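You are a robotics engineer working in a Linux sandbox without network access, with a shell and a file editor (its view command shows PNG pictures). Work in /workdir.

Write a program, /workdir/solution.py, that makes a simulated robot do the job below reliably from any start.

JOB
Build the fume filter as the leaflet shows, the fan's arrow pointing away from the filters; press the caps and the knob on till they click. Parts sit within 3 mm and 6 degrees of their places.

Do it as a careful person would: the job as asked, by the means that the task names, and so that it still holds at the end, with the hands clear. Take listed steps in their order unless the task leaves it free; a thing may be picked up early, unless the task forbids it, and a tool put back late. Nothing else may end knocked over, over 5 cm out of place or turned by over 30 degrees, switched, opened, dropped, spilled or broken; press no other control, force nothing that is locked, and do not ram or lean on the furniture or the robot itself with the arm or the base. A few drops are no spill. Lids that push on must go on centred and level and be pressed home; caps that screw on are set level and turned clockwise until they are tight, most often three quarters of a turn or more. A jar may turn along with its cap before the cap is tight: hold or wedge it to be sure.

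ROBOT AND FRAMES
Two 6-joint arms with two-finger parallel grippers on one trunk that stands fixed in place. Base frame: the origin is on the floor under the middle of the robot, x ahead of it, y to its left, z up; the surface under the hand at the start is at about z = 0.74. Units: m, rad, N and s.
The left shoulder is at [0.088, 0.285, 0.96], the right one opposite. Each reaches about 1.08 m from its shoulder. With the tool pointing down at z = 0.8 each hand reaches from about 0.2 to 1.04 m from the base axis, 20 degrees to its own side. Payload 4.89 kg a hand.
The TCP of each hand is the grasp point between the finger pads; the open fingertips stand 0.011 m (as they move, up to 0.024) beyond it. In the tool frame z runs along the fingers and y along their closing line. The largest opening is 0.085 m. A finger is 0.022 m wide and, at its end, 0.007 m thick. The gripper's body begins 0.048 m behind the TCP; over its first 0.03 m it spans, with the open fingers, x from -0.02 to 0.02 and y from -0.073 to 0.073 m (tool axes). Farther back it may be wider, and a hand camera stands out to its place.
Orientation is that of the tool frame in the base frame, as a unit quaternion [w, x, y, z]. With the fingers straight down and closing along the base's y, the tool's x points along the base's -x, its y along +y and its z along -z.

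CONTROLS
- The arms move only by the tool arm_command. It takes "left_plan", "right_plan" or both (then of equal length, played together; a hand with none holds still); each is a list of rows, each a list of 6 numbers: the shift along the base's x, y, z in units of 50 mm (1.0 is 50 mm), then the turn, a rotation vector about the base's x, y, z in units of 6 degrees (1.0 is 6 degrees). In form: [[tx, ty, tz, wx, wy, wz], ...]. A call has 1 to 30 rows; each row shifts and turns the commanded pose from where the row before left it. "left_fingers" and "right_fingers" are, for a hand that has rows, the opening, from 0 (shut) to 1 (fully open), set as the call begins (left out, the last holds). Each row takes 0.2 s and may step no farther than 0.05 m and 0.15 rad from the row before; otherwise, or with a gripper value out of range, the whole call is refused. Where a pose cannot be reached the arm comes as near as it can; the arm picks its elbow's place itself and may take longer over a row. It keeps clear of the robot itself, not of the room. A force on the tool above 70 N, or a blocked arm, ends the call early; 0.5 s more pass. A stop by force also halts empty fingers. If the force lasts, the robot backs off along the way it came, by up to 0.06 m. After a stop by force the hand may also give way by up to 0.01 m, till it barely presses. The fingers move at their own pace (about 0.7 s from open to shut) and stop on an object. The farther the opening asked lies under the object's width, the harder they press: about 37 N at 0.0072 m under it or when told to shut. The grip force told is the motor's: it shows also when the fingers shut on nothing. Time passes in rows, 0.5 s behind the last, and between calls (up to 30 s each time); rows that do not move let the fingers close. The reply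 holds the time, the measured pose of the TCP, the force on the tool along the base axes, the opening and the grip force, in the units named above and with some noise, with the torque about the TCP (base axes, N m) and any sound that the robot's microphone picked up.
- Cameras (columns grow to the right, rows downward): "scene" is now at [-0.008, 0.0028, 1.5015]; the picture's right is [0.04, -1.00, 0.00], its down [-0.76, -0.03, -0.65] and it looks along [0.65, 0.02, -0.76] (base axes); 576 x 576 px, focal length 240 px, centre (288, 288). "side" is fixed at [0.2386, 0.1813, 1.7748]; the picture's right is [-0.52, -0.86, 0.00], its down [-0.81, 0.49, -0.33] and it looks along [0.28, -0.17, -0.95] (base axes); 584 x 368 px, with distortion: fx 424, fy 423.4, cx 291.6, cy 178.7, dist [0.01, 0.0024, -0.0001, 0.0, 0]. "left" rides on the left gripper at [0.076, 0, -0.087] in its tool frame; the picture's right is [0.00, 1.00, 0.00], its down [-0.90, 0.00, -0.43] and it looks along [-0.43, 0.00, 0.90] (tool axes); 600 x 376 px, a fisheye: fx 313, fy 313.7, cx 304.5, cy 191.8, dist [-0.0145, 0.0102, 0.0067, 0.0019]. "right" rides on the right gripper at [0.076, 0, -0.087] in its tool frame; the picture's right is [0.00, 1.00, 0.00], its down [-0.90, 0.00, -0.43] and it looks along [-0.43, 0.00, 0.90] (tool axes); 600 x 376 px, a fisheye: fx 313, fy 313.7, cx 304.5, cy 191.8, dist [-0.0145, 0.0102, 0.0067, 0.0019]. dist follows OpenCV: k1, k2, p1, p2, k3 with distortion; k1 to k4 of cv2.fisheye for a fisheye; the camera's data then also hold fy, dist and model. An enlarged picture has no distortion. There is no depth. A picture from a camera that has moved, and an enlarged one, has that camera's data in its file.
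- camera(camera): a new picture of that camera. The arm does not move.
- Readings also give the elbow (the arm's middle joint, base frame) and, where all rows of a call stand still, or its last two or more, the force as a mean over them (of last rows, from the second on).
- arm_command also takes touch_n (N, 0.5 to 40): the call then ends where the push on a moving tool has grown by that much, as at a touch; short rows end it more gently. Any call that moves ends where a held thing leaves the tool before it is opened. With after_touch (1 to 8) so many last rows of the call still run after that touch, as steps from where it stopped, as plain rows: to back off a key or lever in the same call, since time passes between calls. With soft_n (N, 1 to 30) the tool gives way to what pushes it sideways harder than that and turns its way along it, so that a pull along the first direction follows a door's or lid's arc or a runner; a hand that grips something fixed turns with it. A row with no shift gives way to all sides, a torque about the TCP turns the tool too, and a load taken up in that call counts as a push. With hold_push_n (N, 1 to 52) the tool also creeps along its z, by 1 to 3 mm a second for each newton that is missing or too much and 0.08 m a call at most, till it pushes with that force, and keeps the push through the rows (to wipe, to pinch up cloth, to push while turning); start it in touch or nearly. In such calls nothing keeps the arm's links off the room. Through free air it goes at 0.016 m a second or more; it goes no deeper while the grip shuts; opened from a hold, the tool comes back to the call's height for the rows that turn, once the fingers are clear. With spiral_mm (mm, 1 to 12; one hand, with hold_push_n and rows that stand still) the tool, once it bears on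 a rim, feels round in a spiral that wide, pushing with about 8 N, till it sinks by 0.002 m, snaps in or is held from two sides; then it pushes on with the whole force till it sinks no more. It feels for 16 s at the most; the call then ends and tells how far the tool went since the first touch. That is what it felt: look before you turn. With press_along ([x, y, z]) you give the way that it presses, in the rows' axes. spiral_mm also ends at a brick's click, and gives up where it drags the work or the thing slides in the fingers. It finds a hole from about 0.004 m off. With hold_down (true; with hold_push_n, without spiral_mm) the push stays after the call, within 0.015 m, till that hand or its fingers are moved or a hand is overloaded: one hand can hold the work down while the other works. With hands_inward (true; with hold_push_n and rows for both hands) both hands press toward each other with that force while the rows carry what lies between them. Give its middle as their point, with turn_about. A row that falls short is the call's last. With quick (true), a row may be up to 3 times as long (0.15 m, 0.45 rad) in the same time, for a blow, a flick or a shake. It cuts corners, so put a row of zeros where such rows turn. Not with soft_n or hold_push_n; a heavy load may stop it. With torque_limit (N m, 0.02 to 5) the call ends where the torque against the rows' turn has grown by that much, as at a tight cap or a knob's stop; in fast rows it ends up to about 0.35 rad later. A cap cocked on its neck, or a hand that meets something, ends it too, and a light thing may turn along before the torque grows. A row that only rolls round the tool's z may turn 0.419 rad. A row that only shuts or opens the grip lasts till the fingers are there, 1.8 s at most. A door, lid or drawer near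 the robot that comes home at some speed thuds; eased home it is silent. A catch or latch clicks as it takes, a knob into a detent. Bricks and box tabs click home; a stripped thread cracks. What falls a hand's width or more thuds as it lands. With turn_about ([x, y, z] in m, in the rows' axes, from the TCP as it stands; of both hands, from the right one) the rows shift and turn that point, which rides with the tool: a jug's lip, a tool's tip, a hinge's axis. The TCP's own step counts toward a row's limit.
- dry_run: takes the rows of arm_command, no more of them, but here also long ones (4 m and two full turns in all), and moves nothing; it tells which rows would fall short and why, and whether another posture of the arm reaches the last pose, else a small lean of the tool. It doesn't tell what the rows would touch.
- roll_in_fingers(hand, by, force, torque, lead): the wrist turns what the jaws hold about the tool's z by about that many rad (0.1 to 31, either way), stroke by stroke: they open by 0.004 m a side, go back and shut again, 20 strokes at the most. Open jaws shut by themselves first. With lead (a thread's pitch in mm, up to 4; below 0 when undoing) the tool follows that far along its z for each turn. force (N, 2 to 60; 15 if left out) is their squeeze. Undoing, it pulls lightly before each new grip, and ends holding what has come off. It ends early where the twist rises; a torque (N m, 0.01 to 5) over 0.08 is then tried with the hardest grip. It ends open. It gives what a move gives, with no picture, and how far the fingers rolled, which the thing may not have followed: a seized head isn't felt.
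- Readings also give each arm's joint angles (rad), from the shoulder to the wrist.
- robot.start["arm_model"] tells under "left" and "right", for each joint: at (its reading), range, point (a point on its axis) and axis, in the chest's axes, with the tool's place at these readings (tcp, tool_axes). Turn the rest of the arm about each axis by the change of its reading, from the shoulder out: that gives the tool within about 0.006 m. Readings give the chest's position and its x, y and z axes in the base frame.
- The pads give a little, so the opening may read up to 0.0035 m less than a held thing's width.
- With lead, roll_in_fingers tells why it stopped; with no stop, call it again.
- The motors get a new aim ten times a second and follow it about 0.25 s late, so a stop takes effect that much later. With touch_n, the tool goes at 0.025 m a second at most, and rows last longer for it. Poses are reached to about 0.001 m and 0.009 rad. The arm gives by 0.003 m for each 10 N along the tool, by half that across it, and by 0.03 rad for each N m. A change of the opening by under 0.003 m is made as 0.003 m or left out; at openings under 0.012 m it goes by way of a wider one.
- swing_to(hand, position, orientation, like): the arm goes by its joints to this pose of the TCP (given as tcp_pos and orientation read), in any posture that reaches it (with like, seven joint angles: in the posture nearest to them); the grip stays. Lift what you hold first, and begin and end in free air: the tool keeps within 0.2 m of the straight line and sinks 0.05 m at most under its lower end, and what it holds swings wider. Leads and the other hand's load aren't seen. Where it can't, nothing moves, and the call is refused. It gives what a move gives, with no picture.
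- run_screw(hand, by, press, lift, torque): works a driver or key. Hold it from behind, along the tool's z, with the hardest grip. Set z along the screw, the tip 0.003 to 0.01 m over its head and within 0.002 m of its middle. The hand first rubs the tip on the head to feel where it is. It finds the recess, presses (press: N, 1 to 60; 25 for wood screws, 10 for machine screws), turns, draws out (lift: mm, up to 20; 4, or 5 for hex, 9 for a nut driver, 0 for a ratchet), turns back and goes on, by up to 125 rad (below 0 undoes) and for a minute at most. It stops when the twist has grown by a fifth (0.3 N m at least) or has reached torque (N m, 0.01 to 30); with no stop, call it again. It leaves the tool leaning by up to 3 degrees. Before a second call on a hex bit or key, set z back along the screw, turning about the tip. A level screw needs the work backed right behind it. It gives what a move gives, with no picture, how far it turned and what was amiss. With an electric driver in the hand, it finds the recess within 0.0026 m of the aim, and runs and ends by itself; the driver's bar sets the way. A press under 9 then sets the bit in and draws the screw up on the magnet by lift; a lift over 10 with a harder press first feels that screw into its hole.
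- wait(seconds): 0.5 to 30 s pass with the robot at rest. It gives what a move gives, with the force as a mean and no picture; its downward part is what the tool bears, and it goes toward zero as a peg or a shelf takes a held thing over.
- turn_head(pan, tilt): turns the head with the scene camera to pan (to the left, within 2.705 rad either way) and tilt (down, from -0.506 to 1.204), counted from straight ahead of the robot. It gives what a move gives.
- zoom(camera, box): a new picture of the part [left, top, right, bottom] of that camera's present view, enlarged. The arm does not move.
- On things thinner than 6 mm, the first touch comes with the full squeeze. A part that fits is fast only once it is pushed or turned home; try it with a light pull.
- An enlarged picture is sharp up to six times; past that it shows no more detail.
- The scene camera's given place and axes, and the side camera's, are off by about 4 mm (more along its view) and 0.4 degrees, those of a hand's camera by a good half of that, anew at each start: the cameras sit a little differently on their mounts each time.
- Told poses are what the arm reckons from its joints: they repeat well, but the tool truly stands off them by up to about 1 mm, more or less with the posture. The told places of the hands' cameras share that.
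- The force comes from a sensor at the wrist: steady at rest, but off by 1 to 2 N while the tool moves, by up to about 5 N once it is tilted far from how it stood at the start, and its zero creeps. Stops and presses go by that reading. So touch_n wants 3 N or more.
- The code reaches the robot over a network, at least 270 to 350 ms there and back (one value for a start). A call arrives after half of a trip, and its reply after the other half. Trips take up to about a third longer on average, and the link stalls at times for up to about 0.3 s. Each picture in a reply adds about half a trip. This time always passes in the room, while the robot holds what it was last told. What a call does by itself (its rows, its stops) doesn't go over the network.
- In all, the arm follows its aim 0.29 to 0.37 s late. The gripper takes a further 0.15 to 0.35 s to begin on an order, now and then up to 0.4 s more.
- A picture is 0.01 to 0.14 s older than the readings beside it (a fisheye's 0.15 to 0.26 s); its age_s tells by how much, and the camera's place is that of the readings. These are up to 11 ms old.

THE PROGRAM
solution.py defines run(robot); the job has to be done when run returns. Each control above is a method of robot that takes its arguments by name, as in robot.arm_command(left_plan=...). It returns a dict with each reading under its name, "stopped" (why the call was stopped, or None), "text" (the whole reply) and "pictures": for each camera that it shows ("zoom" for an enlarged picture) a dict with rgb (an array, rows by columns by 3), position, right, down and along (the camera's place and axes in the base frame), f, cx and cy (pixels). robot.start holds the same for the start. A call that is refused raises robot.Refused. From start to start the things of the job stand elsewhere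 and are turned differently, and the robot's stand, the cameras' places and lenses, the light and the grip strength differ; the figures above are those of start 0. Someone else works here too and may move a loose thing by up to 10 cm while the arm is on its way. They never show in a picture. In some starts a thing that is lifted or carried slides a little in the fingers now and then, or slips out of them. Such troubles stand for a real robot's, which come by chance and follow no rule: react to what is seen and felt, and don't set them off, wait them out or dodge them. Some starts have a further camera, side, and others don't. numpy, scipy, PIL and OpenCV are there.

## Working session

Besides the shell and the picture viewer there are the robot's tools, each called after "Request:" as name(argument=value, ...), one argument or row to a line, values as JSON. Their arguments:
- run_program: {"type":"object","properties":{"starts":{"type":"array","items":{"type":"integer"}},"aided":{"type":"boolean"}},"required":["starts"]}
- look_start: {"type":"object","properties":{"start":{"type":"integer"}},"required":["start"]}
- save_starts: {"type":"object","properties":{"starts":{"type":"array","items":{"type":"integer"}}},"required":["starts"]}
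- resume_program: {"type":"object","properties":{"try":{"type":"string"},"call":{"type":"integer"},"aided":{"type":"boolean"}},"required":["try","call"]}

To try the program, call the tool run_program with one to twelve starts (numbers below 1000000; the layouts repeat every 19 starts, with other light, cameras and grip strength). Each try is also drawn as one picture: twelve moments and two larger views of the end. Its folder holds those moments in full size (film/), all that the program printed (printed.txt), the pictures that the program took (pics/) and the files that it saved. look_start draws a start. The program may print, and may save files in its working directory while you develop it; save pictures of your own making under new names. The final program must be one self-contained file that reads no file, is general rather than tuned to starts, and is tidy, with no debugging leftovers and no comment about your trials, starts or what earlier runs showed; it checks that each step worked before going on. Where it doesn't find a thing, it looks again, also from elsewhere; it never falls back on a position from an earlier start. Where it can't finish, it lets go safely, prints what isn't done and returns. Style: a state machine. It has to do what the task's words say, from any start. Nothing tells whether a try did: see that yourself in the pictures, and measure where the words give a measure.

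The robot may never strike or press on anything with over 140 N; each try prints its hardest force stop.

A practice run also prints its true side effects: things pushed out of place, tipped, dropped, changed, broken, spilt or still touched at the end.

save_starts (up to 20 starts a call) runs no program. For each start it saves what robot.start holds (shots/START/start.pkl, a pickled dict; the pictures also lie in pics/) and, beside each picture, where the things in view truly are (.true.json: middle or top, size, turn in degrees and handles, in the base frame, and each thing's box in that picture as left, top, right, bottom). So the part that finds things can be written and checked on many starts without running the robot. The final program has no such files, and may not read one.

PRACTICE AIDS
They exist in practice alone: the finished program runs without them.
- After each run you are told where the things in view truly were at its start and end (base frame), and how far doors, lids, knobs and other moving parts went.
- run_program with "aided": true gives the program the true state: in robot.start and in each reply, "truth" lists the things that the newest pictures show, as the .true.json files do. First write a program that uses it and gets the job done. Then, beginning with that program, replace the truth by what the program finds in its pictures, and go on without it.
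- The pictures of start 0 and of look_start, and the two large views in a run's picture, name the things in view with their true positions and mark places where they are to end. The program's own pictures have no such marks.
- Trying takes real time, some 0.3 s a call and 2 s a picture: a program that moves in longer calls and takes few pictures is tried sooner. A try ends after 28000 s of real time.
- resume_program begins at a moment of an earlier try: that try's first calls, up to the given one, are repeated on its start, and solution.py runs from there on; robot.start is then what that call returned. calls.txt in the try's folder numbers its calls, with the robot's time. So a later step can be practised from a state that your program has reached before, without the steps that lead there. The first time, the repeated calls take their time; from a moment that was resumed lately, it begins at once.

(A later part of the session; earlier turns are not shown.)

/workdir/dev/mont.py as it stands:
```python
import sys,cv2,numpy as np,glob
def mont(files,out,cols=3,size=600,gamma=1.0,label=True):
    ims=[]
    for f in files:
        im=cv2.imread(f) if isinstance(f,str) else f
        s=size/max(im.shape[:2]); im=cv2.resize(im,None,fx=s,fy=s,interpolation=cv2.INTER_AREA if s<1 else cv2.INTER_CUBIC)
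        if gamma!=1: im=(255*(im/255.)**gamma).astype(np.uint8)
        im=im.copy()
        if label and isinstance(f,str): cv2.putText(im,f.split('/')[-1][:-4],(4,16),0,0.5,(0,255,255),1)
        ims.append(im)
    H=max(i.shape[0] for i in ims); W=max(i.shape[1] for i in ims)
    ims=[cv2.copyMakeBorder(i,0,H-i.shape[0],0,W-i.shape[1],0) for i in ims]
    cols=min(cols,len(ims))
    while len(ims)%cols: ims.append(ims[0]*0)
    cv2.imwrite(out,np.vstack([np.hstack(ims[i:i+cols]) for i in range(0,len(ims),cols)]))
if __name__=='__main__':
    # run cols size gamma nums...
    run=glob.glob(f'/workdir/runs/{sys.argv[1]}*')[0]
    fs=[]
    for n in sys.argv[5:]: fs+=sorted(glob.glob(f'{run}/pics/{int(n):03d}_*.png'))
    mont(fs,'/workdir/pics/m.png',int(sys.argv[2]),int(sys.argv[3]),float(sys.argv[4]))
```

```bash
cd /workdir; sed -n 330,625p dev/src/50_task.py
```

```text
        self.visits, self.sweeps, self.fumbles, self.last_seen = Counter(), 0, 0, None
        self.barred, self.shoves, self.phantoms, self.clutter = [], [], [], self.clutter[:0]
        return self.choose

    def doubt_part(self):
        self.loose.remove(self.part)
        self.phantoms.append((self.part.shape, self.part.pose))
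        self.last_seen = self.part.pose[:3, 3]
        return self.search

    def search(self):
        """Looks for the next part: first where it was last, then all over the table, each time from other sides."""
        if self.last_seen is not None:
            centre, reach, variant, self.last_seen = self.last_seen, 0.16, 0, None
        else:
            centre = self.areas()[(self.sweeps + (self.shape in (POST, WINDOW, LID))) % 3]
            reach, variant = 0.25, (1, -1, 0)[self.sweeps // 3 % 3]
            self.sweeps += 1
            if self.sweeps % 3 == 0:
                self.phantoms = []
        pictures = self.views(centre, reach, variant)
        if np.linalg.norm(centre[:2] - self.base[:2, 3]) < 0.15:
            if not self.measure_base(pictures, 5):
                self.last_seen = centre
                return self.find_base
            self.undo_knocked(pictures)
            T, merit = sight(self.shape, self.seat, pictures, (0.6, 0.6, 0.3, 0.4, 0.4, 1), self.screens())
            if self.shape.folds and merit > 0.75 and near(T, self.seat, SEATED, SQUARE) and not self.strays():
                return self.tick_off(T)
        self.take_stock(pictures, centre, 1.2 * reach)
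        return self.choose

    def inspect(self):
        """Looks at the part and what stands around it from just above, and plans anew. The hands change only once."""
        arm, part = self.arm, self.part
        tool = self.move.start @ self.move.grasp.tool
        arm.travel(arm.aloft(shifted(tool, max(CARRY_Z - tool[2, 3] + 0.03, 0.06) / tool[2, 2] * tool[:3, 2])), FULL_OPENING)
        pictures, spread = [arm.look(corners(part.boxes), 0.03)], (4, 4, 1, 1.5, 1.5, 4) if part.merit > SURE else (4, 4, 2, 3, 3, 4)
        T, part.merit = sight(part.shape, part.pose, pictures, spread, self.screens(part))
        if not part.shape.folds:
            reverse, merit = sight(part.shape, part.pose @ pose(R=turn(np.pi * X)), pictures, spread, self.screens(part))
            T, part.merit = (reverse, merit) if merit > part.merit + 0.15 else (T, part.merit)
        if part.merit < SEEN + 0.05:
            return self.doubt_part()
        part.pose = self.at_rest(part.shape, T)
        self.clutter = np.vstack([self.clutter, find_clutter(pictures[0], part.pose, self.trays, self.boxes())])
        move = self.easiest([part])
        if move.arm is not arm and part.inspector not in (None, arm):
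            move = self.move
            move.start = closest(part.shape, part.pose, move.start)
        self.move, part.inspector = move, arm
        return self.approach if move.arm is arm and np.isfinite(move.cost) else self.choose

    def approach(self):
        """Lowers the fingers to the part by feel."""
        arm, grasp = self.arm, self.move.grasp
        tool = self.move.start @ grasp.tool
        above, up = arm.hover(tool), upward(tool)
        tight = grasp.width and Relief(self.part.pose, self.boxes(self.part)).blocks(tool, grasp.opening)
        arrived = arm.travel(above, grasp.release if tight else grasp.opening)
        if arrived:
            arm.settle(above, np.zeros(3), 0.005, 0.6 * MM, 0.012)
            if arm.shift((tool[2, 3] - arm.pose[2, 3]) / up[2] * up, 0.004, touch_n=5):
                arm.shift(1.5 * MM * up)
        if not arrived or arm.pose[2, 3] - tool[2, 3] > max(0.4 * grasp.depth, 2.5 * MM):
            self.bar(tool)
            arm.shift(0.04 * up)
            return self.choose
        return self.grip if grasp.width else self.shove

    def shove(self):
        """Slides the part along under the shut fingertips or in front of them."""
        arm, way = self.arm, (self.move.goal - self.move.start)[:3, 3]
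        self.shoves.append(self.move)
        self.fumbles = 0
        if self.move.grasp.depth:
            arm.play([STILL] * 4 + [np.r_[way / 12, 0, 0, 0]] * 12, hold_push_n=5, press_along=[0, 0, -1], touch_n=10)
        else:
            arm.shift(way + distance(apply(arm.pose, np.vstack(gripper_skin(0))), self.part.boxes) * level(way), 0.004, touch_n=6)
            arm.shift(-4 * MM * level(way))
        arm.shift(0.04 * Z, 0.01)
        self.loose.remove(self.part)
        self.last_seen = self.move.goal[:3, 3]
        return self.search

    def grip(self):
        """Closes the fingers, checks the width of what they hold and lifts it, by feel where it might be fast on the base."""
        arm, move, shape, up = self.arm, self.move, self.part.shape, upward(self.arm.pose)
        guard = {"touch_n": 5} if self.part in self.strays() else {}
        arm.fingers(0)
        self.loose.remove(self.part)
        self.last_seen, self.misses, self.presses = move.start[:3, 3], 0, 0
        self.held = squeezed(inverse(arm.pose) @ move.start)
        fast = False
        if -4 * MM < arm.opening - move.grasp.width < 2.5 * MM:
            arm.load, arm.width = placed(self.held, shape.boxes), arm.opening
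            fast = arm.shift(0.04 * up, 0.005 if guard else 0.01, **guard)
            if not fast:
                return self.carry if move.final else self.hand_over if move.onward else self.set_down
            arm.move(move.start @ inverse(self.held))
        arm.load = []
        self.bar(arm.pose)
        arm.fingers(max(move.grasp.opening, arm.opening + 6 * MM))
        arm.shift(0.04 * up)
        return self.tick_off(move.start) if fast and near(move.start, self.seat, SEATED, np.pi) else self.search

    def hand_over(self):
        """Holds the part out in the air, where the other hand takes it with the grasp that it needs on the base."""
        giver, taker, grasp = self.arm, self.move.onward.arm, self.move.onward.grasp
        if not giver.travel(self.move.goal @ inverse(self.held)):
            return self.put_back
        T = giver.pose @ self.held
        back = T @ grasp.tool @ pose(-0.07 * Z)
        taker.move(back @ pose(-0.08 * Z), back, opening=FULL_OPENING)
        pictures = [self.look_at_load(), taker.look(corners(placed(T, self.shape.boxes)), 0.02)]
        for picture, arm in zip(pictures, (taker, giver)):
            picture.blockers += placed(arm.pose, gripper_boxes(arm.opening))
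        seen, support = fit(self.shape, T, pictures, (4, 4, 4, 4, 4, 4))
        T = seen if support > 0.4 else T
        back = T @ grasp.tool @ pose(-0.05 * Z)
        taker.move(back, opening=grasp.opening + 0.008)
        taker.settle(back, np.zeros(3), 0, 0.4 * MM, 0.012)
        if not taker.shift(difference(T @ grasp.tool, taker.pose)[:3], 0.004, touch_n=5):
            taker.fingers(0)
        taken = -4 * MM < taker.opening - grasp.width < 2.5 * MM
        leaving = giver if taken else taker
        if taken:
            self.arm, self.move, self.held = taker, self.move.onward, squeezed(inverse(taker.pose) @ T)
            giver.load, taker.load, taker.width = [], placed(self.held, self.shape.boxes), taker.opening
            standing = alike(self.shape, pose(self.free_spot(None) + self.shape.half[2] * Z))
            self.move.start = min(standing, key=lambda T: np.linalg.norm(difference(T @ grasp.tool, taker.rest)[3:]))
        leaving.fingers(leaving.opening + 0.014)
        leaving.shift(-0.08 * leaving.pose[:3, 2], 0.02)
        leaving.park()
        return self.carry if taken else self.put_back

    def set_down(self):
        """Stands the part on the table, to be taken with another grasp or by the other hand."""
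        arm, move = self.arm, self.move
        self.barred.append(move.start @ move.grasp.tool)
        arm.travel(arm.aloft(move.goal @ inverse(self.held)))
        self.measure_held([self.look_at_load()], self.part.shape is not WINDOW)
        above = shifted(move.goal, 0.028 * Z) @ inverse(self.held)
        arm.travel(above)
        arm.settle(above, self.held[:3, 3], 0.005, 0.5 * MM, 0.012)
        arm.shift(-0.036 * Z, 0.002, touch_n=4)
        self.part.pose = landed(self.part.shape, arm.pose @ self.held)
        self.loose.append(self.part)
        arm.load = []
        arm.fingers(move.grasp.opening)
        arm.shift(0.04 * Z, 0.02)
        self.last_seen = self.seat[:3, 3] if self.misses else self.part.pose[:3, 3]
        return self.search if self.misses else self.choose

    def put_back(self):
        """Gives up this try: the part goes to the free spot if it can stand there, else to where it was taken from."""
        move, shape, spot = self.move, self.part.shape, self.free_spot(None)
        rests = resting_poses(shape, spot)
        costs, which = hold_costs(shape, [let_go(shape, T) for T in rests], [move.grasp], self.arms, Relief(pose(spot), self.boxes() + self.trays))
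        j = self.arms.index(self.arm)
        move.goal = rests[which[j, 0]] if np.isfinite(costs[j, 0]) else move.start
        return self.set_down

    def carry(self):
        """Brings the part high over its place and makes sure that the base is still there."""
        self.arm.travel(self.arm.aloft(self.vantage(0)))
        if not self.look_past(self.doubt, close=False):
            return self.find_base
        self.doubt = 6
        return self.align

    def align(self):
        """Measures once more from close by and sets the part exactly over its place."""
        arm, entry = self.arm, ENTRY[self.shape] * MM
        view = self.vantage(entry + VANTAGE.get(self.shape, (0, 0, 20))[2] * MM)
        arm.move(shifted(view, max(arm.pose[2, 3] - view[2, 3], 0) * Z), view, view)
        if not self.look_past(1.5, close=True):
            return self.carry
        aside = turn(2.4 * self.misses * Z) @ X * 0.7 * MM * (self.misses > 1)
        goal = shifted(self.target(), (entry + 0.012) * Z + aside) @ inverse(self.held)
        arm.move(shifted(goal, (view[2, 3] - goal[2, 3]) * Z), goal, goal)
        foot = apply(self.held, -self.shape.half[2] * upper_axis(arm.pose @ self.held))
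        arm.settle(goal, foot, 0.085 if ENTRY[self.shape] == SLOT else 0.008)
        return self.insert if near(arm.pose, goal, 4 * MM, 0.04) else self.put_back

    def insert(self):
        """Lowers the part into its place by feel; a cap or the knob is then pressed till it clicks."""
        arm, entry, end = self.arm, ENTRY[self.shape] * MM, -2.5 * MM
        if self.shape is WINDOW:
            tips = apply(arm.pose, gripper_skin(self.move.grasp.width)[0])[:, 2].min()
            end = self.height() - (tips - self.seat[2, 3] - WINDOW.half[2]) + 0.5 * MM
        stages = [(entry - 4 * MM, 1.5 * MM), (max(end + 4 * MM, 12 * MM), 5 * MM)] * (entry > 0.02) + [(end, 1.5 * MM)]
        arm.clicked = False
        for height, step in stages:
            if arm.shift((height - self.height()) * Z, step, touch_n=6):
                break
        if self.shape in (CAP, KNOB):
            arm.push_home(28)
        highest = max(end, 0) + (10 * MM if arm.clicked or entry > 0.02 else SEATED)
        if self.height() > highest and entry < 0.02:
            self.measure_held([self.look_at_load()])
        if self.height() < highest:
            return self.release
        self.misses += 1
        arm.shift((entry + 0.015 - self.height()) * Z, 0.01)
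        return self.carry if self.misses < 5 else self.put_back

    def release(self):
        self.arm.load = []
        self.arm.fingers(self.move.grasp.release)
        self.arm.shift(0.03 * Z, 0.01)
        return self.check

    def check(self):
        """Looks whether the part sits in its place, stands too high or isn't there. A cap or the knob must have clicked as well."""
        arm, shape, seat = self.arm, self.shape, self.target()
        arm.travel(arm.aloft(shifted(seat @ self.move.grasp.tool, (0.05 + WINDOW_DROP * (shape is WINDOW)) * Z)))
        arm.fingers(FULL_OPENING)
        pictures = [arm.look(corners(placed(seat, shape.boxes)), 0.03)]
        found = self.measure_base(pictures, 2, placed(seat, shape.boxes))
        seat, pictures = self.target(), pictures + [self.side_view() for _ in range(shape is WINDOW)]
        T, support = fit(shape, seat, pictures, (0.6, 0.6, 0.3, 0.4, 0.4, 3 if shape is POST else 0.6), self.screens())
        for rise in np.arange(0.005, min(ENTRY[shape] * MM + 0.003, 0.04), 0.01):
            high, better = fit(shape, shifted(seat, rise * Z), pictures, (1, 1, 4, 1, 1, 3), self.screens())
            if better > support + 0.06:
                T, support = high, better
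        seen = found and support > (0.45 if not shape.folds else 0.55 if shape is POST else 0.7)
        self.part.pose = T
        if arm.clicked and not shape.folds and not (seen and T[2, 3] > seat[2, 3] + SEATED):
            return self.tick_off(seat)
        if not seen:
            self.last_seen = seat[:3, 3]
            return self.search
        if shape.folds and near(T, seat, SEATED, SQUARE):
            return self.tick_off(T)
        if self.presses < 2:
            return self.press
        self.loose.append(self.part)
        return self.choose

    def press(self):
        """Pushes a part that stands too high or hasn't clicked down with the shut fingers."""
        arm, shape = self.arm, self.shape
        top = self.part.pose[:3, 3] + shape.half[2] * Z
        arm.travel(poking(top + 0.012 * Z, (self.target() @ self.move.grasp.tool)[:3, :3]), 0)
        arm.shift((self.seat[2, 3] + shape.half[2] - top[2] - 0.014) * Z, 0.002, touch_n=8)
        arm.push_home(12 if shape.folds else 40)
        arm.shift(0.03 * Z, 0.01)
        self.presses += 1
        return self.check

    def recover(self):
        """The part has slipped out, into its place or elsewhere. The fingers may have shut on a rod instead, so they open first."""
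        fallen = self.arm.pose @ self.held
        self.last_seen, self.arm.clicked = fallen[:3, 3], False
        self.arm.fingers(self.move.grasp.release)
        self.arm.shift(0.03 * Z, 0.01)
        return self.check if self.move.final and np.linalg.norm(difference(fallen, self.seat)[:2]) < 5 * MM else self.search

    def finish(self):
        """Puts down what is still held and takes the hands away."""
        if self.arm.load:
            self.put_back()()
        for arm in self.arms:
            arm.park()


def same(shape, A, B, shift, angle):
    return any(near(T, B, shift, angle) for T in alike(shape, A))


def closest(shape, A, B):
    """Of the poses in which a shape looks as at A, the one that is turned most like B."""
    return min(alike(shape, A), key=lambda T: np.linalg.norm(difference(T, B)[3:]))


def squeezed(held):
    """A part's pose in the tool frame once the pads have centred it and turned it flat against them."""
    across = max(AXES, key=lambda axis: held[1, :3] @ axis)
    return pose(held[:3, 3] * [1, 0, 1], turn(swing(held[:3, :3] @ across, Y)) @ held[:3, :3])


def landed(shape, T):
    """Where a part comes to rest that is let go just above the table or a tray."""
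    height = bottom(shape, T) - TABLE_Z
    return rested(shape, shifted(T, (TRAY * (height > TRAY - 1.5 * MM) - height) * Z))


def mouth(post, toward):
    """The upper end of the post's slot that faces a point."""
    faces = [apply(post, POST.half * (axis + upper_axis(post))) for axis in (X, -X, Y, -Y)]
    return min(faces, key=lambda face: np.linalg.norm(face - toward))


def run(robot):
    Job(robot).run()
```

```bash
cd /workdir; cat dev/src/25_search.py
```

```text
# ---------------------------------------------------------------- finding things

SEEN, SURE = 0.45, 0.6
# Parts whose edges are faint score lower than the others by about this factor.
FAINT = {WINDOW: 0.8, CAP: 0.85, KNOB: 0.7}


def upper_face(shape, R):
    """For a shape that rests turned by R: the height of its upper face and the edges around that face."""
    edges = np.array(turned(shape.edges, R))
    swap = edges[:, 11] > 0.9
    edges[swap, 6:12] = edges[swap][:, [9, 10, 11, 6, 7, 8]]
    edges = edges[edges[:, 8] > 0.9]
    edges[:, :3] += edges[:, 12:13] * (edges[:, 6:9] + edges[:, 9:12])
    top = np.median(edges[:, 2])
    edges = edges[np.abs(edges[:, 2] - top) < 9 * MM]
    edges[:, 9:12] = level(edges[:, 9:12])
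    return top, edges, edges[:, :3] - (0.9 if shape is POST else 2.2) * MM * edges[:, 9:12]


def tint(shape, T, pictures, others=()):
    """How well the pictures show a shape's colours: on its upper face or, for glass and round parts, within its outline."""
    values = []
    for picture in pictures:
        if shape is WINDOW or not shape.folds:
            points, along, out, rim, _ = outline(shape, T, picture, others)
            if not rim.any():
                continue
            inside, outside = (sum(picture.sample(picture.project(points + side * d * MM * out + s * along)[None])[0]
                                   for d in (1.5, 3) for s in (-1, 0, 1))[rim] / 6 for side in (-1, 1))
            if shape is WINDOW:
                values += list(1.5 * np.clip((unlike_glass(outside) - unlike_glass(inside)) / 0.04, -1, 1))
            else:
                values += list(picture.likeness(inside, shape.colour) * (1 - 0.5 * picture.likeness(outside, shape.colour)))
        else:
            R = upended(upper_axis(T))
            _, edges, spots = upper_face(shape, R)
            spots = apply(T, spots @ R)
            rgb = picture.sample(picture.project(spots)[None])[0]
            values += list(picture.matches(rgb, edges[:, 14])[picture.shows(spots, others)])
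    return max(float(np.mean(values)), 0.0) if len(values) > 5 else 0.0


def marked(shape, T, pictures, others=()):
    """How well the spots that tell a shape's way round have their colours; None where none is in view."""
    points, faces, values = apply(T, shape.marks[:, :3]), shape.marks[:, 3:6] @ T[:3, :3].T, []
    for picture in pictures if len(points) else ():
        seen = picture.shows(points, others) & ((unit(picture.pose[:3, 3] - points) * faces).sum(1) > 0.3)
        values += list(picture.matches(picture.sample(picture.project(points)[None])[0], shape.marks[:, 6])[seen])
    return float(np.mean(values)) if values else None


def bored(shape, T, pictures, others):
    """How well a round part shows a dark bore in its lower end and none in its upper; None where neither end is in view."""
    values, around = [], np.array([X, -X, Y, -Y])
    for picture, end in itertools.product(pictures, (1, -1)):
        spots = apply(T, np.vstack([around * MM, around * 0.65 * shape.half[0]]) + end * shape.half[2] * Z)
        if picture.shows(spots, others).all() and end * unit(picture.pose[:3, 3] - spots[0]) @ T[:3, 2] > 0.3:
            light = picture.sample(picture.project(spots)[None])[0].mean(1) + 10
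            dark = np.clip((0.92 - light[:4].min() / np.median(light[4:])) / 0.15, 0, 1)
            values.append(dark if end < 0 else 1 - dark)
    return float(np.mean(values)) if values else None


def views_of(shape, T, pictures, others):
    """In how many of the pictures a shape would be in free view; a part of it counts in part."""
    points = corners(placed(T, [(B, 0.7 * half) for B, half in shape.boxes]))
    return sum(picture.shows(points, others).mean() for picture in pictures)


def sight(shape, start, pictures, spread, others):
    """Fits a shape near a pose; gives the pose and how convincing it is (SEEN and more for a part that is there)."""
    T, support = fit(shape, start, pictures, spread, others)
    spots = (marked if shape.folds else bored)(shape, T, pictures, others)
    colours = min(tint(shape, T, pictures, others) / 0.8, 1) * (1 if spots is None else min(0.2 + spots, 1))
    shown = min(views_of(shape, T, pictures, others) / min(0.5 * len(pictures), 1.6), 1)
    faint = 0.8 if shape is POST and abs(T[2, 2]) < 0.7 else FAINT.get(shape, 1)
    return T, support * colours * shown / faint


def likely_places(shape, R, floor, pictures, low, high, others=(), count=6):
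    """The poses on a floor, turned by R and any yaw, where the pictures best show a shape's upper face."""
    top, edges, spots = upper_face(shape, R)
    middle = floor + np.abs(R[2]) @ shape.half
    step = (2.5 if np.ptp(spots[:, :2], axis=0).prod() > 0.01 or shape is LEAFLET else 1.25) * MM
    radius = np.linalg.norm(spots[:, :2], axis=1).max() + 6 * step
    origin, size = np.r_[np.array(low) - radius, middle + top], tuple(((np.subtract(high, low) + 2 * radius) / step).astype(int))
    colours = np.unique(edges[:, 14]).astype(int)
    layers, views = np.zeros((size[1], size[0], 2 + len(colours)), np.float32), np.full(size[::-1], 0.01, np.float32)
    for picture in pictures:
        rgb, free = picture.flattened(origin, step, size, others)
        if not free.any():
            continue
        x, y, width, height = cv2.boundingRect(free.astype(np.uint8))
        part = np.s_[y:y + height, x:x + width]
        log = cv2.GaussianBlur(np.log(rgb[part] + 25) @ (CHANNELS * np.float32([1, 2, 2])), (0, 0), 0.7)
        gx, gy = cv2.Sobel(log, -1, 1, 0, scale=1 / 8), cv2.Sobel(log, -1, 0, 1, scale=1 / 8)
        xx, yy, xy = (cv2.transform(product, np.ones((1, 3))) for product in (gx * gx, gy * gy, gx * gy))
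        energy = xx + yy + 0.03 ** 2
        smooth = cv2.GaussianBlur(rgb[part], (0, 0), 0.6)
        found = [(xx - yy) / energy, 2 * xy / energy] + [picture.likeness(smooth, list(COLOURS)[i]) for i in colours]
        layers[part] += np.dstack(found) * free[part][..., None]
        views[part] += free[part]
    layers /= views[..., None]
    own = layers[..., 2 + list(colours).index(list(COLOURS).index(shape.colour))]
    span = int(np.ptp(spots[:, :2], axis=0).min() / step) + 3
    seeds = cv2.blur(own ** 2, (span, span)) > 0.08
    rim = int(radius / step) + 1
    seeds[:rim], seeds[-rim:], seeds[:, :rim], seeds[:, -rim:] = False, False, False, False
    seeds = np.flatnonzero(seeds)
    if not len(seeds):
        return []
    edges, spots = edges[::len(edges) // 70 + 1], spots[::len(edges) // 70 + 1]
    layer, flat = 2 + np.searchsorted(colours, edges[:, 14]), layers.reshape(-1, layers.shape[2])
    folds = shape.folds if abs(R[2, 2]) > 0.9 else 2 if shape.reversible else 1
    yaws = np.arange(-np.pi / folds, np.pi / folds, 2.2 * step / radius) if folds else [0.0]
    scores = np.zeros((len(yaws), len(seeds)))
    for k, yaw in enumerate(yaws):
        on, inside, outside = (np.round(points @ turn(yaw * Z).T / step).astype(int) @ [1, size[0], 0]
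                               for points in (edges[:, :3], spots, edges[:, :3] + 2.5 * step * edges[:, 9:12]))
        hopeful = np.flatnonzero(flat[seeds[:, None] + inside[::6], layer[::6]].mean(1) > 0.3)
        angle, places = 2 * (np.arctan2(edges[:, 10], edges[:, 9]) + yaw), seeds[hopeful, None]
        sharp = np.maximum(flat[places + on, 0] * np.cos(angle) + flat[places + on, 1] * np.sin(angle), 0)
        scores[k, hopeful] = (np.sqrt(sharp) * flat[places + inside, layer] * (1 - 0.7 * flat[places + outside, layer] ** 2)).mean(1)
    points = origin + np.c_[seeds % size[0], seeds // size[0], 0 * seeds] * step - top * Z
    best, which, poses = scores.max(0), scores.argmax(0), []
    while len(poses) < count and best.max() > 0.1:
        i = best.argmax()
        poses.append((best[i], pose(points[i], turn(yaws[which[i]] * Z) @ R)))
        best[np.linalg.norm(points - points[i], axis=1) < max(radius / 2, 12 * MM)] = 0
    return poses


class Sketch:
    """A picture's edges, as straight segments and as a map for each direction, and how far it sees before known things."""
    BINS = 12

    def __init__(self, picture, others):
        self.picture, self.eye, self.side = picture, picture.pose[:3, 3], len(picture.rgb)
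        light = cv2.GaussianBlur((picture.rgb / 255) ** 2.2, (0, 0), 1.1)
        gx, gy = (cv2.Sobel(light @ CHANNELS, -1, dx, 1 - dx, scale=1 / 8) for dx in (1, 0))
        xx, yy, xy = (cv2.GaussianBlur(product.sum(2), (0, 0), 0.6) for product in (gx * gx, gy * gy, gx * gy))
        contrast, angle = np.sqrt(xx + yy) / (light.mean(2) + 0.01) ** 0.8, np.arctan2(2 * xy, xx - yy) / 2
        pixels, normal = np.mgrid[:self.side, :self.side][::-1].transpose(1, 2, 0), np.dstack([np.cos(angle), np.sin(angle)])
        beside = [cv2.remap(contrast, (pixels + s * normal).astype(np.float32), None, cv2.INTER_LINEAR) for s in (-1, 1)]
        weight = (contrast >= np.maximum(*beside)) * (1 - 1 / (1 + (contrast / 0.025) ** 2))
        self.depth = entry(self.eye, self.rays(pixels[2::4, 2::4].reshape(-1, 2)), picture.blockers + list(others), 1 * MM)
        self.maps, segments = [], []
        for k in range(self.BINS):
            own = (weight * (np.cos(2 * (angle - k * np.pi / self.BINS)) > 0.88)).astype(np.float32)
            spread = np.maximum.reduce([cv2.dilate(own, np.ones((n, n))) * share for n, share in ((3, 1), (5, 0.75), (7, 0.45), (11, 0.2))])
            self.maps.append(spread - 0.5 * cv2.blur(spread, (25, 25)))
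            _, labels, stats, _ = cv2.connectedComponentsWithStats((own > 0.2).astype(np.uint8))
            for i in 1 + np.flatnonzero(stats[1:, 4] > 25):
                x, y, width, height, _ = stats[i]
                points = np.argwhere(labels[y:y + height, x:x + width] == i)[:, ::-1] + [x, y]
                along = np.linalg.svd(points - points.mean(0), full_matrices=False)[2][0]
                reach = (points - points.mean(0)) @ along
                segments.append(points.mean(0) + np.outer([reach.min(), reach.max()], along))
        self.maps, self.segments = np.array(self.maps), self.rays(np.reshape(segments, (-1, 2))).reshape(-1, 2, 3)

    def rays(self, pixels):
        return unit(np.c_[(pixels - self.picture.centre) / self.picture.f, np.ones(len(pixels))] @ self.picture.pose[:3, :3].T)

    def read(self, points, along):
        """How clear an edge there is at each point in the given direction, and which of the points are in view."""
        pixels = self.picture.project(points)
        dx, dy = (self.picture.project(points + along) - pixels).T
        x, y = np.clip(pixels + 0.5, 0, self.side - 1).astype(int).T
        seen = self.picture.holds(pixels) & (np.linalg.norm(points - self.eye, axis=1) < self.depth[y // 4 * (self.side // 4) + x // 4])
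        return self.maps[np.round(np.arctan2(dx, -dy) / np.pi * self.BINS).astype(int) % self.BINS, y, x] * seen, seen

    def rate(self, edges, places, turns):
        """For many poses of a box at once, how well its edges lie on those of the picture."""
        eyes = np.einsum("ni,nij->nj", self.eye - places, turns)
        facing = [eyes @ edges[:, i:i + 3].T > (edges[:, :3] * edges[:, i:i + 3]).sum(1) for i in (6, 9)]
        n, m = np.nonzero(facing[0] | facing[1])
        points, along = (np.einsum("nij,nj->ni", turns[n], edges[m, i:i + 3]) for i in (0, 3))
        clear, seen = self.read(places[n] + points, along)
        return np.bincount(n, clear, len(places)) / (np.bincount(n, 0.3 + 0.7 * seen, len(places)) + 1e-9)


def strange_lines(sketches, low, high):
    """The ends of straight edges in space that all pictures agree on and that belong to no known thing, table or tray."""
    found = []
    for a, b in itertools.permutations(sketches, 2):
        planes = unit(np.cross(b.segments[:, 0], b.segments[:, 1]))
        depths = (planes @ (b.eye - a.eye))[:, None] / (np.einsum("sei,ti->ste", a.segments, planes) + 1e-12)
        ends = (a.eye + a.segments[:, None] * depths[..., None]).reshape(-1, 2, 3)
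        heights, length = ends[..., 2] - TABLE_Z, np.linalg.norm(ends[:, 0] - ends[:, 1], axis=1)
        keep = (ends[..., :2] > low).all((1, 2)) & (ends[..., :2] < high).all((1, 2)) & (length > 0.02) & (length < 0.2)
        keep &= (heights.min(1) > -2 * MM) & (heights.max(1) > 3 * MM) & (heights.max(1) < 0.2) & (np.abs(heights - TRAY).max(1) > 2 * MM)
        found.append(ends[keep])
    ends = np.vstack(found)
    along = np.repeat(ends[:, 1] - ends[:, 0], 12, axis=0)
    points = np.repeat(ends[:, 0], 12, axis=0) + along * np.tile(np.linspace(0.05, 0.95, 12), len(ends))[:, None]
    clear = np.sort([sketch.read(points, 0.05 * along)[0].reshape(-1, 12).mean(1) for sketch in sketches], axis=0)
    score, lines = np.maximum(clear, 0.1).prod(0) * np.linalg.norm(along[::12], axis=1) ** 0.7, []
    while len(lines) < 70 and score.max(initial=0) > 0:
        lines.append(ends[score.argmax()])
        way = unit(lines[-1][1] - lines[-1][0])
        score[np.linalg.norm(np.cross(ends - lines[-1][0], way), axis=2).max(1) < 4 * MM] = 0
    return lines


def tumbled(shape, sketches, lines, count):
    """Rough poses of a box-like shape that lies any way at all: hung by one of its edges on each line and swung around it."""
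    centre, half = shape.boxes[0][0][:3, 3], np.abs(corners(shape.boxes[:1 + (shape is not LID)]) - shape.boxes[0][0][:3, 3]).max(0)
    edges, rng = slab_shape("", 2 * half / MM, shape.colour).edges, np.random.default_rng(0)
    edges = edges[np.linalg.norm(edges[:, 3:6], axis=1) > 2 * MM]
    edges = edges[np.linspace(0, len(edges) - 1, 40).astype(int)]

    def best(places, turns, keep):
        above = places[:, 2] - np.abs(turns[:, 2]) @ half > TABLE_Z - 3 * MM
        score = np.full(len(places), -1.0)
        score[above] = sum(sketch.rate(edges, places[above], turns[above]) for sketch in sketches) / len(sketches)
        order = np.argsort(-score)[:keep]
        return score[order], places[order], turns[order]

    found = []
    for a, b in lines:
        way, length, places, turns = unit(b - a), np.linalg.norm(b - a), [], []
        for axis in [axis for axis in AXES if abs(axis @ half) > max(0.02, length / 2 - 0.005)]:
            swung = turn(np.outer(np.radians(np.arange(0, 360, 4)), way)) @ turn(swing(axis, way))
            room = abs(axis @ half) - length / 2
            for slide in np.linspace(-room, room, min(int(abs(room) / 0.004) + 1, 5)):
                places.append((a + b) / 2 + slide * way - swung @ (half * (axis == 0)))
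                turns.append(swung)
        if places:
            found.append(best(np.vstack(places), np.vstack(turns), 3))
    poses = []
    for score, places, turns in sorted(found, key=lambda draws: -draws[0][0])[:4 * count]:
        for size in (4 * MM, 2.5 * MM, 1.5 * MM, 1 * MM):
            copies, jolt = np.arange(300) % len(places), rng.normal(size=(300, 6)) * size * (np.arange(300) >= len(places))[:, None]
            score, places, turns = best(places[copies] + jolt[:, :3] * 0.6, turn(jolt[:, 3:] * 0.6 / half.max()) @ turns[copies], 10)
        poses.append((score[0], pose(places[0] - turns[0] @ centre, turns[0])))
    poses.sort(key=lambda found: -found[0])
    return [(s, T) for i, (s, T) in enumerate(poses) if all(np.linalg.norm(T[:3, 3] - K[:3, 3]) > 3 * MM for _, K in poses[:i])][:count]


@dataclass(eq=False)
class Part:
    """A loose part, how convincingly it was seen, and the hand that last looked at it closely."""
    shape: Shape
    pose: np.ndarray
    merit: float
    inspector: object = None

    @property
    def boxes(self):
        return placed(self.pose, self.shape.boxes)


def bottom(shape, T):
    up = np.abs(T[2, :3])
    return T[2, 3] - (up if shape.folds else np.array([np.hypot(up[0], up[1]), 0, up[2]])) @ shape.half


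def core(shape, T):
    """Points a little inside a shape's surface."""
    return apply(T, skin([(B, half - 2.4 * MM) for B, half in shape.boxes], 4 * MM))


def unrolled(T):
    """The pose of a lying part, rolled about its z till one of its sides is on top."""
    return T @ pose(R=turn(wrap(4 * heading(T[2, :3])) / 4 * Z)) if abs(T[2, 2]) < 0.7 else T


def rested(shape, T, floors=(0, TRAY)):
    """The pose made exactly level on one of the floors (heights over the table), where it is nearly so."""
    T = T if shape.folds else unrolled(T)
    lean = swing(T[:3, :3] @ upper_axis(T), Z)
    flat = pose(T[:3, 3], turn(lean) @ T[:3, :3])
    sink = min((TABLE_Z + floor - bottom(shape, flat) for floor in floors), key=abs)
    return shifted(flat, sink * Z) if np.linalg.norm(lean) < np.radians(3) and abs(sink) < 5.5 * MM else T


def find_leaflet(picture, middle):
    """The boxes of the leaflet that stands behind a point, if there is one."""
    found = likely_places(LEAFLET, np.eye(3), TABLE_Z, [picture], middle + [0.08, -0.18], middle + [0.3, 0.18], count=1)
    return [b for _, T in found for b in placed(T, LEAFLET.boxes)]


def find_tray(pictures, area, others):
    """The boxes of the tray that lies near a point, if there is one."""
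    starts = [pose(area + [x, y, TRAY / 2]) for x in (-0.11, -0.06, -0.01, 0.04) for y in (-0.04, 0, 0.04)]
    T, support = max((fit(BOARD, T, pictures, (20, 20, 0.1, 0.02, 0.02, 4), others) for T in starts), key=lambda found: found[1])
    return placed(pose(np.r_[T[:2, 3], TABLE_Z + TRAY / 2], T[:3, :3]), BOARD.boxes) * (support > 0.42)


def find_clutter(picture, T, trays, others):
    """Points on top of the trays' rails and pins around a place: what looks grey near its top, and grey or dark at its foot."""
    step, count = 1.5 * MM, 130
    points = np.c_[(np.mgrid[:count, :count][::-1].reshape(2, -1).T - count / 2) * step + T[:2, 3], np.full(count ** 2, RAIL_TOP)]
    found = on_tray = hidden(points - 0.05 * Z, T[:3, 3] + 100 * Z, trays, -4 * MM).reshape(count, count)
    for below, dark in ((11.5 * MM, 0.72), (3.5 * MM, 0)):
        rgb, free = picture.flattened(points[0] - below * Z, step, (count, count), others)
        warmth, free = sum(chroma(rgb)), free & on_tray
        if not free.any():
            return points[:0]
        found = found & free & ((warmth < np.median(warmth[free]) - 0.13) | (rgb[..., 0] < dark * np.median(rgb[free, 0])))
    return points[found.ravel()]


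class Survey:
    """A search of some pictures on floors, each a height and two corners; the first is the largest.

    accept(shape, pose, slack) tells whether a part can be somewhere.
    """

    def __init__(self, pictures, floors, accept):
        self.pictures, self.floors, self.accept = pictures, floors, accept

    def resting(self, shape, up, count, others):
        """Rough poses of a shape that rests with one of its axes up. A round part shows as a spot however it lies."""
        for floor, low, high in self.floors:
            R = upended(up) if shape.folds else np.eye(3)
            for score, T in likely_places(shape, R, floor, self.pictures, low, high, others, count):
                if not shape.folds:
                    for yaw in np.radians(np.arange(0, 360, 30)) if up[0] else [0]:
                        yield pose(np.r_[T[:2, 3], floor + abs(up @ shape.half)], turn(yaw * Z) @ upended(up))
                elif score > 0.22:
                    yield T

    def fallen(self, shape, others):
        """Rough poses of a box-like shape that lies any way at all."""
        sketches = [Sketch(picture, others) for picture in self.pictures]
        turns = ([k * np.pi / 8 * Z for k in range(4)] if shape is POST else [0 * Z] if shape.reversible else
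                 [0 * Z, np.pi * X, np.pi * Y, np.pi * Z])
        for _, T in tumbled(shape, sketches, strange_lines(sketches, *self.floors[0][1:]), 10 if shape is POST else 5):
            centre = pose(shape.boxes[0][0][:3, 3])
            yield from (T @ centre @ pose(R=turn(vector)) @ inverse(centre) for vector in turns)

    def find(self, shape, count, others, thorough, needed):
        """Pose and merit of up to count parts of a shape, or of a doubtful one if it is needed. Likelier ways to lie come first."""
        ups = [Z] if shape is LID else [Z, -Z, X] if not shape.folds else [Z, X, Y] if shape.reversible else AXES
        lean = 6 if thorough else 1
        ways = [(self.resting(shape, up, 14 if shape is WINDOW else count + 5, others),
                 (3, 3, 4, 5, 5, 4) if shape.folds else (3, 3, 2.5, lean, lean, 12 if up[0] else 0.1)) for up in ups]
        if shape.folds and thorough:
            ways.append((self.fallen(shape, others), (3, 3, 3, 6, 6, 6) if shape is POST else (2, 2, 2, 3, 3, 3)))
        sightings, kept, sure = [], [], 0.8 if thorough else SURE
        for starts, spread in ways:
            for start in starts:
                if self.accept(shape, start, 3 * MM) and not any(merit > sure and near(start, T, 0.012, np.pi) for T, merit in kept):
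                    sightings.append(sight(shape, start, self.pictures, spread, others))
            kept = []
            for T, merit in sorted(sightings, key=lambda sighting: -sighting[1]):
                if (merit > SEEN * (0.7 if needed and not kept else 1) and self.accept(shape, T, 0)
                        and all(distance(core(shape, T), placed(K, shape.boxes)) > 0 for K, _ in kept)):
                    kept.append((T, merit))
            if sum(merit > sure for _, merit in kept) >= count:
                break
        return kept[:count]
```

```bash
cd /workdir; cat dev/lg.sh; dev/lg.sh 032_start226 560 640 220
```

```text
#!/bin/bash
# lg.sh RUN FROM TO : log lines between two call numbers
awk -v a=$2 -v b=$3 '{if(match($0,/#[0-9]+/)) n=substr($0,RSTART+1,RLENGTH-1)+0} n>=a&&n<=b' /workdir/runs/$1*/log.txt | sed -E 's/ +/ /g; s/stopped in row ([0-9]+) \([a-z]+ hand\): /r\1 /; s/; the row.s line, as far along as the tool got//' | cut -c1-${4:-170}
 #560 1386s l 7r [ 660. 150.5 916.4] F [ 1.6 0.5 -0.8] o 19.9 
 #561 1388s l 5r fingers=1.0 [ 660. 150.5 917.1] F [ 1.4 0.4 -0.7] o 85.3 
 #562 1390s l 1r [ 660. 150.5 917.1] F [ 1.6 0.4 -0.7] o 85.3 
 fit#563 assembly s=2 q=0.81 [-0.25 -0.13 -0.2 -0.01 -0.01 -0.12]
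 fit#563 cap s=0.6 q=0.69 [ 0.14 -0.02 0.05 0.04 0. 0.01]
 fit#563 cap s=1 q=0.73 [-0.38 0.02 -3.93 0.05 0.14 0.29]
choose [17 cap] #563 1390s cpu 133 
inspect [17 cap] #563 1390s cpu 135 
 #564 1396s l 18r fingers=1.0 [ 617.7 236.5 904.9] F [ 0.8 -0.4 -0.6] o 85.3 
 fit#565 cap s=4 q=0.89 [ 0.28 -0.55 0.35 0.02 0.09 -0.73]
 merit=1.05
 fit#565 cap s=4 q=0.61 [ 0.17 -0.44 0.06 0.08 0.41 -0.47]
 merit=0.71
approach [17 cap] #565 1396s cpu 136 left cost 11.9 final False tilt 0 of cap way [-0.072, -0.118] at [617. 236. 757. 121. -13. 121.]
 #566 1404s l 19r fingers=0.32 [ 616.8 236.3 870.2] F [ 1.1 0.1 -0.3] o 26.9 
 settled 0 [-0.42 0.36 0.2 ] [-0.11 0.01 0.36]
 #567 1410s l 25r touch_n=5 [ 616.6 236.1 775.6] F [ 0.5 0. -0.7] o 26.9 
grip [17 cap] #567 1410s cpu 137 
 #568 1413s l 5r fingers=0.0 [ 616.7 236.1 775.6] F [ 0.9 0.1 -0.6] o 15.5 
 #569 1414s l 1r [ 616.7 236.1 775.6] F [ 0.7 -0.1 -0.4] o 15.5 
 #570 1416s l 6r [ 616.9 236.1 815.6] F [ 0.8 0. -1.2] o 15.5 
set_down [17 cap] #570 1416s cpu 137 
 #571 1422s l 26r [ 546.1 117.8 901.3] F [ 0.5 0.6 -1.1] o 15.5 
 fit#572 cap s=0.6 q=0.18 [-0.07 -0.16 -0.01 0. 0.02 0.01]
 fit#572 cap s=4 q=0.65 [-2.79 -1.2 -2.21 0. 0.05 -0.05]
 fit#572 cap s=4 q=0.48 [ 1.45 -0.31 2.52 -0. 8.16 0. ]
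 fit#572 cap s=4 q=0.48 [-3.94 -0.51 2.03 0. 2.11 -0.01]
 #573 1426s l 9r [ 548.7 117.8 792.2] F [ 0.8 0.6 0.3] o 15.5 
 settled 0 [-0.44 -0.37 -0.19] [-0.08 -0.08 -0.41]
 #574 1430s l 20r touch_n=4 [ 548.9 118.2 764.3] F [ 0.1 0. 1.5] o 15.5 r17 TOUCH 
 #575 1433s l 5r fingers=0.32 [ 548.9 118.2 764.3] F [ 0.4 0.2 0.8] o 26.9 
 #576 1434s l 1r [ 548.9 118.2 764.3] F [ 0.3 -0.1 0.7] o 26.9 
 #577 1436s l 4r [ 549.1 118.2 804.4] F [ 0.5 -0.2 -0.4] o 26.9 
choose [17 cap] #577 1436s cpu 137 
inspect [17 cap] #577 1436s cpu 138 
 #578 1441s l 15r fingers=1.0 [ 413.1 42. 905.6] F [ 1.2 0.3 -1.1] o 85.3 
 fit#579 cap s=4 q=0.87 [-0.41 0.25 0.06 0.38 -0.63 0.43]
 merit=1.03
 fit#579 cap s=4 q=0.68 [ 0.43 0.79 0.56 -0.49 0.84 0.58]
 merit=0.16
approach [17 cap] #579 1441s cpu 140 left cost 8.4 final False tilt 45 of cap way [0.001, -0.0] at [ 545. 118. 748. 110. 30. -110.]
 #580 1448s l 10r fingers=0.32 [ 533.3 111.8 869.1] F [ 1.5 0.5 -1.7] o 26.9 
 #581 1450s l 7r [ 533.4 111.2 869.9] F [ 0.8 0.6 -1.4] o 26.9 
 settled 1 [ 0.02 0.1 -0.1 ] [ 0.01 -0.05 -0.03]
 #582 1456s l 27r touch_n=5 [ 533.7 111.2 766.9] F [ 0.7 -0.1 -1. ] o 26.9 
grip [17 cap] #582 1456s cpu 140 
 #583 1459s l 5r fingers=0.0 [ 533.8 111.2 766.8] F [ 0.4 0.3 -1.3] o 16.0 
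 #584 1460s l 1r [ 533.8 111.2 766.8] F [ 0.8 0.6 -1.2] o 16.0 
 #585 1462s l 6r [ 533.7 111.3 806.6] F [ 0.7 0.3 -1.2] o 16.0 
set_down [17 cap] #585 1462s cpu 140 
 #586 1468s l 29r [ 527.1 116.2 902.2] F [ 0.7 -0.1 0.1] o 0.0 r24 the held thing left the tool; the commanded pose is now the measured one heard: thud, thud
recover [17 cap] #586 1468s cpu 140 height 42.3 at [546. 116. 889. 9. 1. -7.]
 #587 1470s l 5r fingers=0.23 [ 527.1 116.4 902.2] F [ 0.7 -0.1 0. ] o 19.9 
 #588 1472s l 1r [ 527.1 116.4 902.2] F [ 0.8 0. 0.1] o 19.9 
 #589 1474s l 5r [ 527.1 116.5 931.8] F [ 0.3 -0.2 -0.7] o 19.9 
search [17 cap] #589 1474s cpu 140 
 #590 1479s l 16r fingers=1.0 [ 475.7 38. 1045.2] F [ 1. 0.6 -0.5] o 85.3 
 #592 1484s l 14r fingers=1.0 [ 589.5 115.3 1025.2] F [ 0.6 0.8 -0.4] o 85.3 
 #594 1488s l 14r fingers=1.0 [ 474.6 191.4 1043.9] F [-0.2 -0.5 0.5] o 85.3 
 stock [ 546. 116. 889.] new: gone: [] moved: []
choose [17 cap] #595 1488s cpu 142 
search [17 cap] #595 1488s cpu 142 
 #596 1497s l 24r fingers=1.0 [ 717.2 234.3 1109.3] F [ 1.1 1. -1.5] o 85.3 
 #598 1502s l 17r fingers=1.0 [ 759. 377. 1092.8] F [ 1.4 -0.1 -0.3] o 85.3 
 #600 1505s l 11r fingers=1.0 [ 575.5 396.5 1109.4] F [ 0.9 -0.9 0. ] o 85.3 
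 stock [ 716. 378. 740.] new: gone: [] moved: [('knob', [0, 1, 0, 4, -2, 0])]
choose [17 cap] #601 1505s cpu 145 
search [17 cap] #601 1505s cpu 145 
 #602 1512s l 12r [ 349.6 490.3 1170.2] F [ 1.1 0. -0.3] o 85.3 
 #603 1515s r 12r fingers=1.0 [ 573.7 -221.1 1108.4] F [ 0.1 0.3 0. ] o 85.3 
 #605 1519s r 11r fingers=1.0 [ 755.6 -252.6 1092.6] F [ 0.8 0.6 0.1] o 85.3 
 #607 1524s r 19r fingers=1.0 [ 697.5 -354.1 1102.2] F [ 0.7 0.9 -1.3] o 85.3 
 stock [ 716. -242. 740.] new: gone: [] moved: []
choose [17 cap] #608 1524s cpu 147 
search [17 cap] #608 1524s cpu 147 
 #609 1531s r 17r [ 350.2 -350.1 1170.3] F [ 0.8 -0.1 -0.3] o 85.3 
 #610 1536s l 21r fingers=1.0 [ 666.6 -74.5 1108.1] F [ 1.5 0.3 -0.8] o 85.3 
 #612 1541s l 17r fingers=1.0 [ 724.2 88.8 1093.2] F [ 1.5 -0.5 -0.6] o 85.3 
 #614 1545s l 12r fingers=1.0 [ 544.7 87.3 1109.7] F [ 0.9 0.5 0.4] o 85.3 
 stock [ 686. 68. 740.] new: gone: [] moved: [('knob', [-1, 0, 0, -4, 2, 0])]
choose [17 cap] #615 1545s cpu 149 
search [17 cap] #615 1545s cpu 149 
 #616 1552s l 13r fingers=1.0 [ 574.8 355.7 1109.3] F [ 0.8 -0.1 -0.8] o 85.3 
 #618 1555s l 11r fingers=1.0 [ 758.2 376.8 1092.7] F [ 1.1 0.3 -1.1] o 85.3 
 #620 1561s l 19r fingers=1.0 [ 703.7 519.9 1109.4] F [ 0.4 -0.5 0.2] o 85.3 
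 stock [ 715. 378. 740.] new: gone: [] moved: [('knob', [1, -1, 0, 3, -2, 0])]
choose [17 cap] #621 1561s cpu 152 
search [17 cap] #621 1561s cpu 152 
 #622 1569s l 19r [ 350.6 490. 1170.1] F [ 0.6 0.6 -0.6] o 85.3 
 #623 1573s r 17r fingers=1.0 [ 715.3 -97.7 1107.9] F [ 1. 0.4 -0.4] o 85.3 
 #625 1578s r 16r fingers=1.0 [ 755.5 -252.3 1092.5] F [ 0.5 0.9 -0.6] o 85.3 
 #627 1582s r 11r fingers=1.0 [ 572.6 -262.4 1107.7] F [ 0.1 0.8 -0.3] o 85.3 
 stock [ 715. -242. 740.] new: gone: [] moved: []
choose [17 cap] #628 1582s cpu 154 
search [17 cap] #628 1582s cpu 154 
 #629 1588s r 12r [ 350.4 -349.4 1170.3] F [ 0.7 0.8 -0.6] o 85.3 
 #630 1592s l 17r fingers=1.0 [ 543.7 45.5 1109.2] F [ 0. 0.6 -0.1] o 85.3 
 #632 1596s l 12r fingers=1.0 [ 724. 89.3 1092.7] F [ 0.5 -0.2 -0.3] o 85.3 
 #634 1602s l 21r fingers=1.0 [ 683.9 209.8 1109.6] F [ 1.2 -0.5 -0.1] o 85.3 
 stock [ 685. 68. 740.] new: gone: [] moved: [('knob', [0, 1, 0, -2, -3, 0])]
choose [17 cap] #635 1602s cpu 156 
search [17 cap] #635 1602s cpu 156 
 #636 1610s l 24r fingers=1.0 [ 620.4 274.1 1108.7] F [ 1.5 0.2 -0.1] o 85.3 
 #638 1614s l 14r fingers=1.0 [ 758.2 376.5 1093.2] F [ 1.6 0.3 -0.9] o 85.3 
 #640 1619s l 14r fingers=1.0 [ 618.8 481.4 1109.7] F [ 0.5 -0.4 -0.2] o 85.3 
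 stock [ 715. 378. 740.] new: gone: [] moved: [('knob', [0, -1, 1, -1, 5, 0])]
```

```bash
cd /workdir; ls runs/032_start226/ | head -30; ls runs/032_start226/pics | tail -20; cat dev/zm.py; python3 dev/zm.py 032_start226 3 500 1 591 593 595 611 613 615
```

```text
calls.txt
film
film.png
fit0047_post4.jpg
fit0056_assembly6.jpg
fit0056_post0.6.jpg
fit0056_post4.jpg
fit0059_assembly1.5.jpg
fit0059_post0.6.jpg
fit0059_post4.jpg
fit0072_assembly2.jpg
fit0072_post0.6.jpg
fit0075_post4.jpg
fit0083_assembly6.jpg
fit0083_post0.6.jpg
fit0083_post4.jpg
fit0086_assembly1.5.jpg
fit0086_post0.6.jpg
fit0086_post4.jpg
fit0100_assembly2.jpg
fit0100_post0.6.jpg
fit0102_post4.jpg
fit0111_assembly6.jpg
fit0111_post0.6.jpg
fit0111_post4.jpg
fit0114_assembly1.5.jpg
fit0114_post0.6.jpg
fit0114_post4.jpg
fit0129_assembly2.jpg
fit0129_post0.6.jpg
742_zoom.json
742_zoom.png
744_zoom.json
744_zoom.png
746_zoom.json
746_zoom.png
750_zoom.json
750_zoom.png
752_zoom.json
752_zoom.png
754_zoom.json
754_zoom.png
756_zoom.json
756_zoom.png
758_zoom.json
758_zoom.png
760_zoom.json
760_zoom.png
763_zoom.json
763_zoom.png
"""zm.py RUN cols size gamma calls... : montage of the zoom pictures taken in these calls (or the next zoom after)"""
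import sys,glob,os
sys.path.insert(0,'/workdir/dev')
from mont import *
d=glob.glob(f'/workdir/runs/{sys.argv[1]}*')[0]
zs=sorted(glob.glob(d+'/pics/*_zoom.png'),key=lambda f:int(os.path.basename(f).split('_')[0]))
calls=[int(l.split()[0]) for l in open(d+'/calls.txt') if l.split()[-1]=='zoom']
ims=[]
for a in sys.argv[5:]:
    if a[0]=='f': fs=sorted(glob.glob(f'{d}/fit{int(a[1:]):04d}_*')); ims+=fs; continue
    n,f=next((n,f) for n,f in zip(calls,zs) if n>=int(a)); im=cv2.imread(f); cv2.putText(im,str(n),(4,30),0,1,(0,0,255),2); ims.append(im)
mont(ims,'/workdir/pics/m.png',int(sys.argv[2]),int(sys.argv[3]),float(sys.argv[4]))
```

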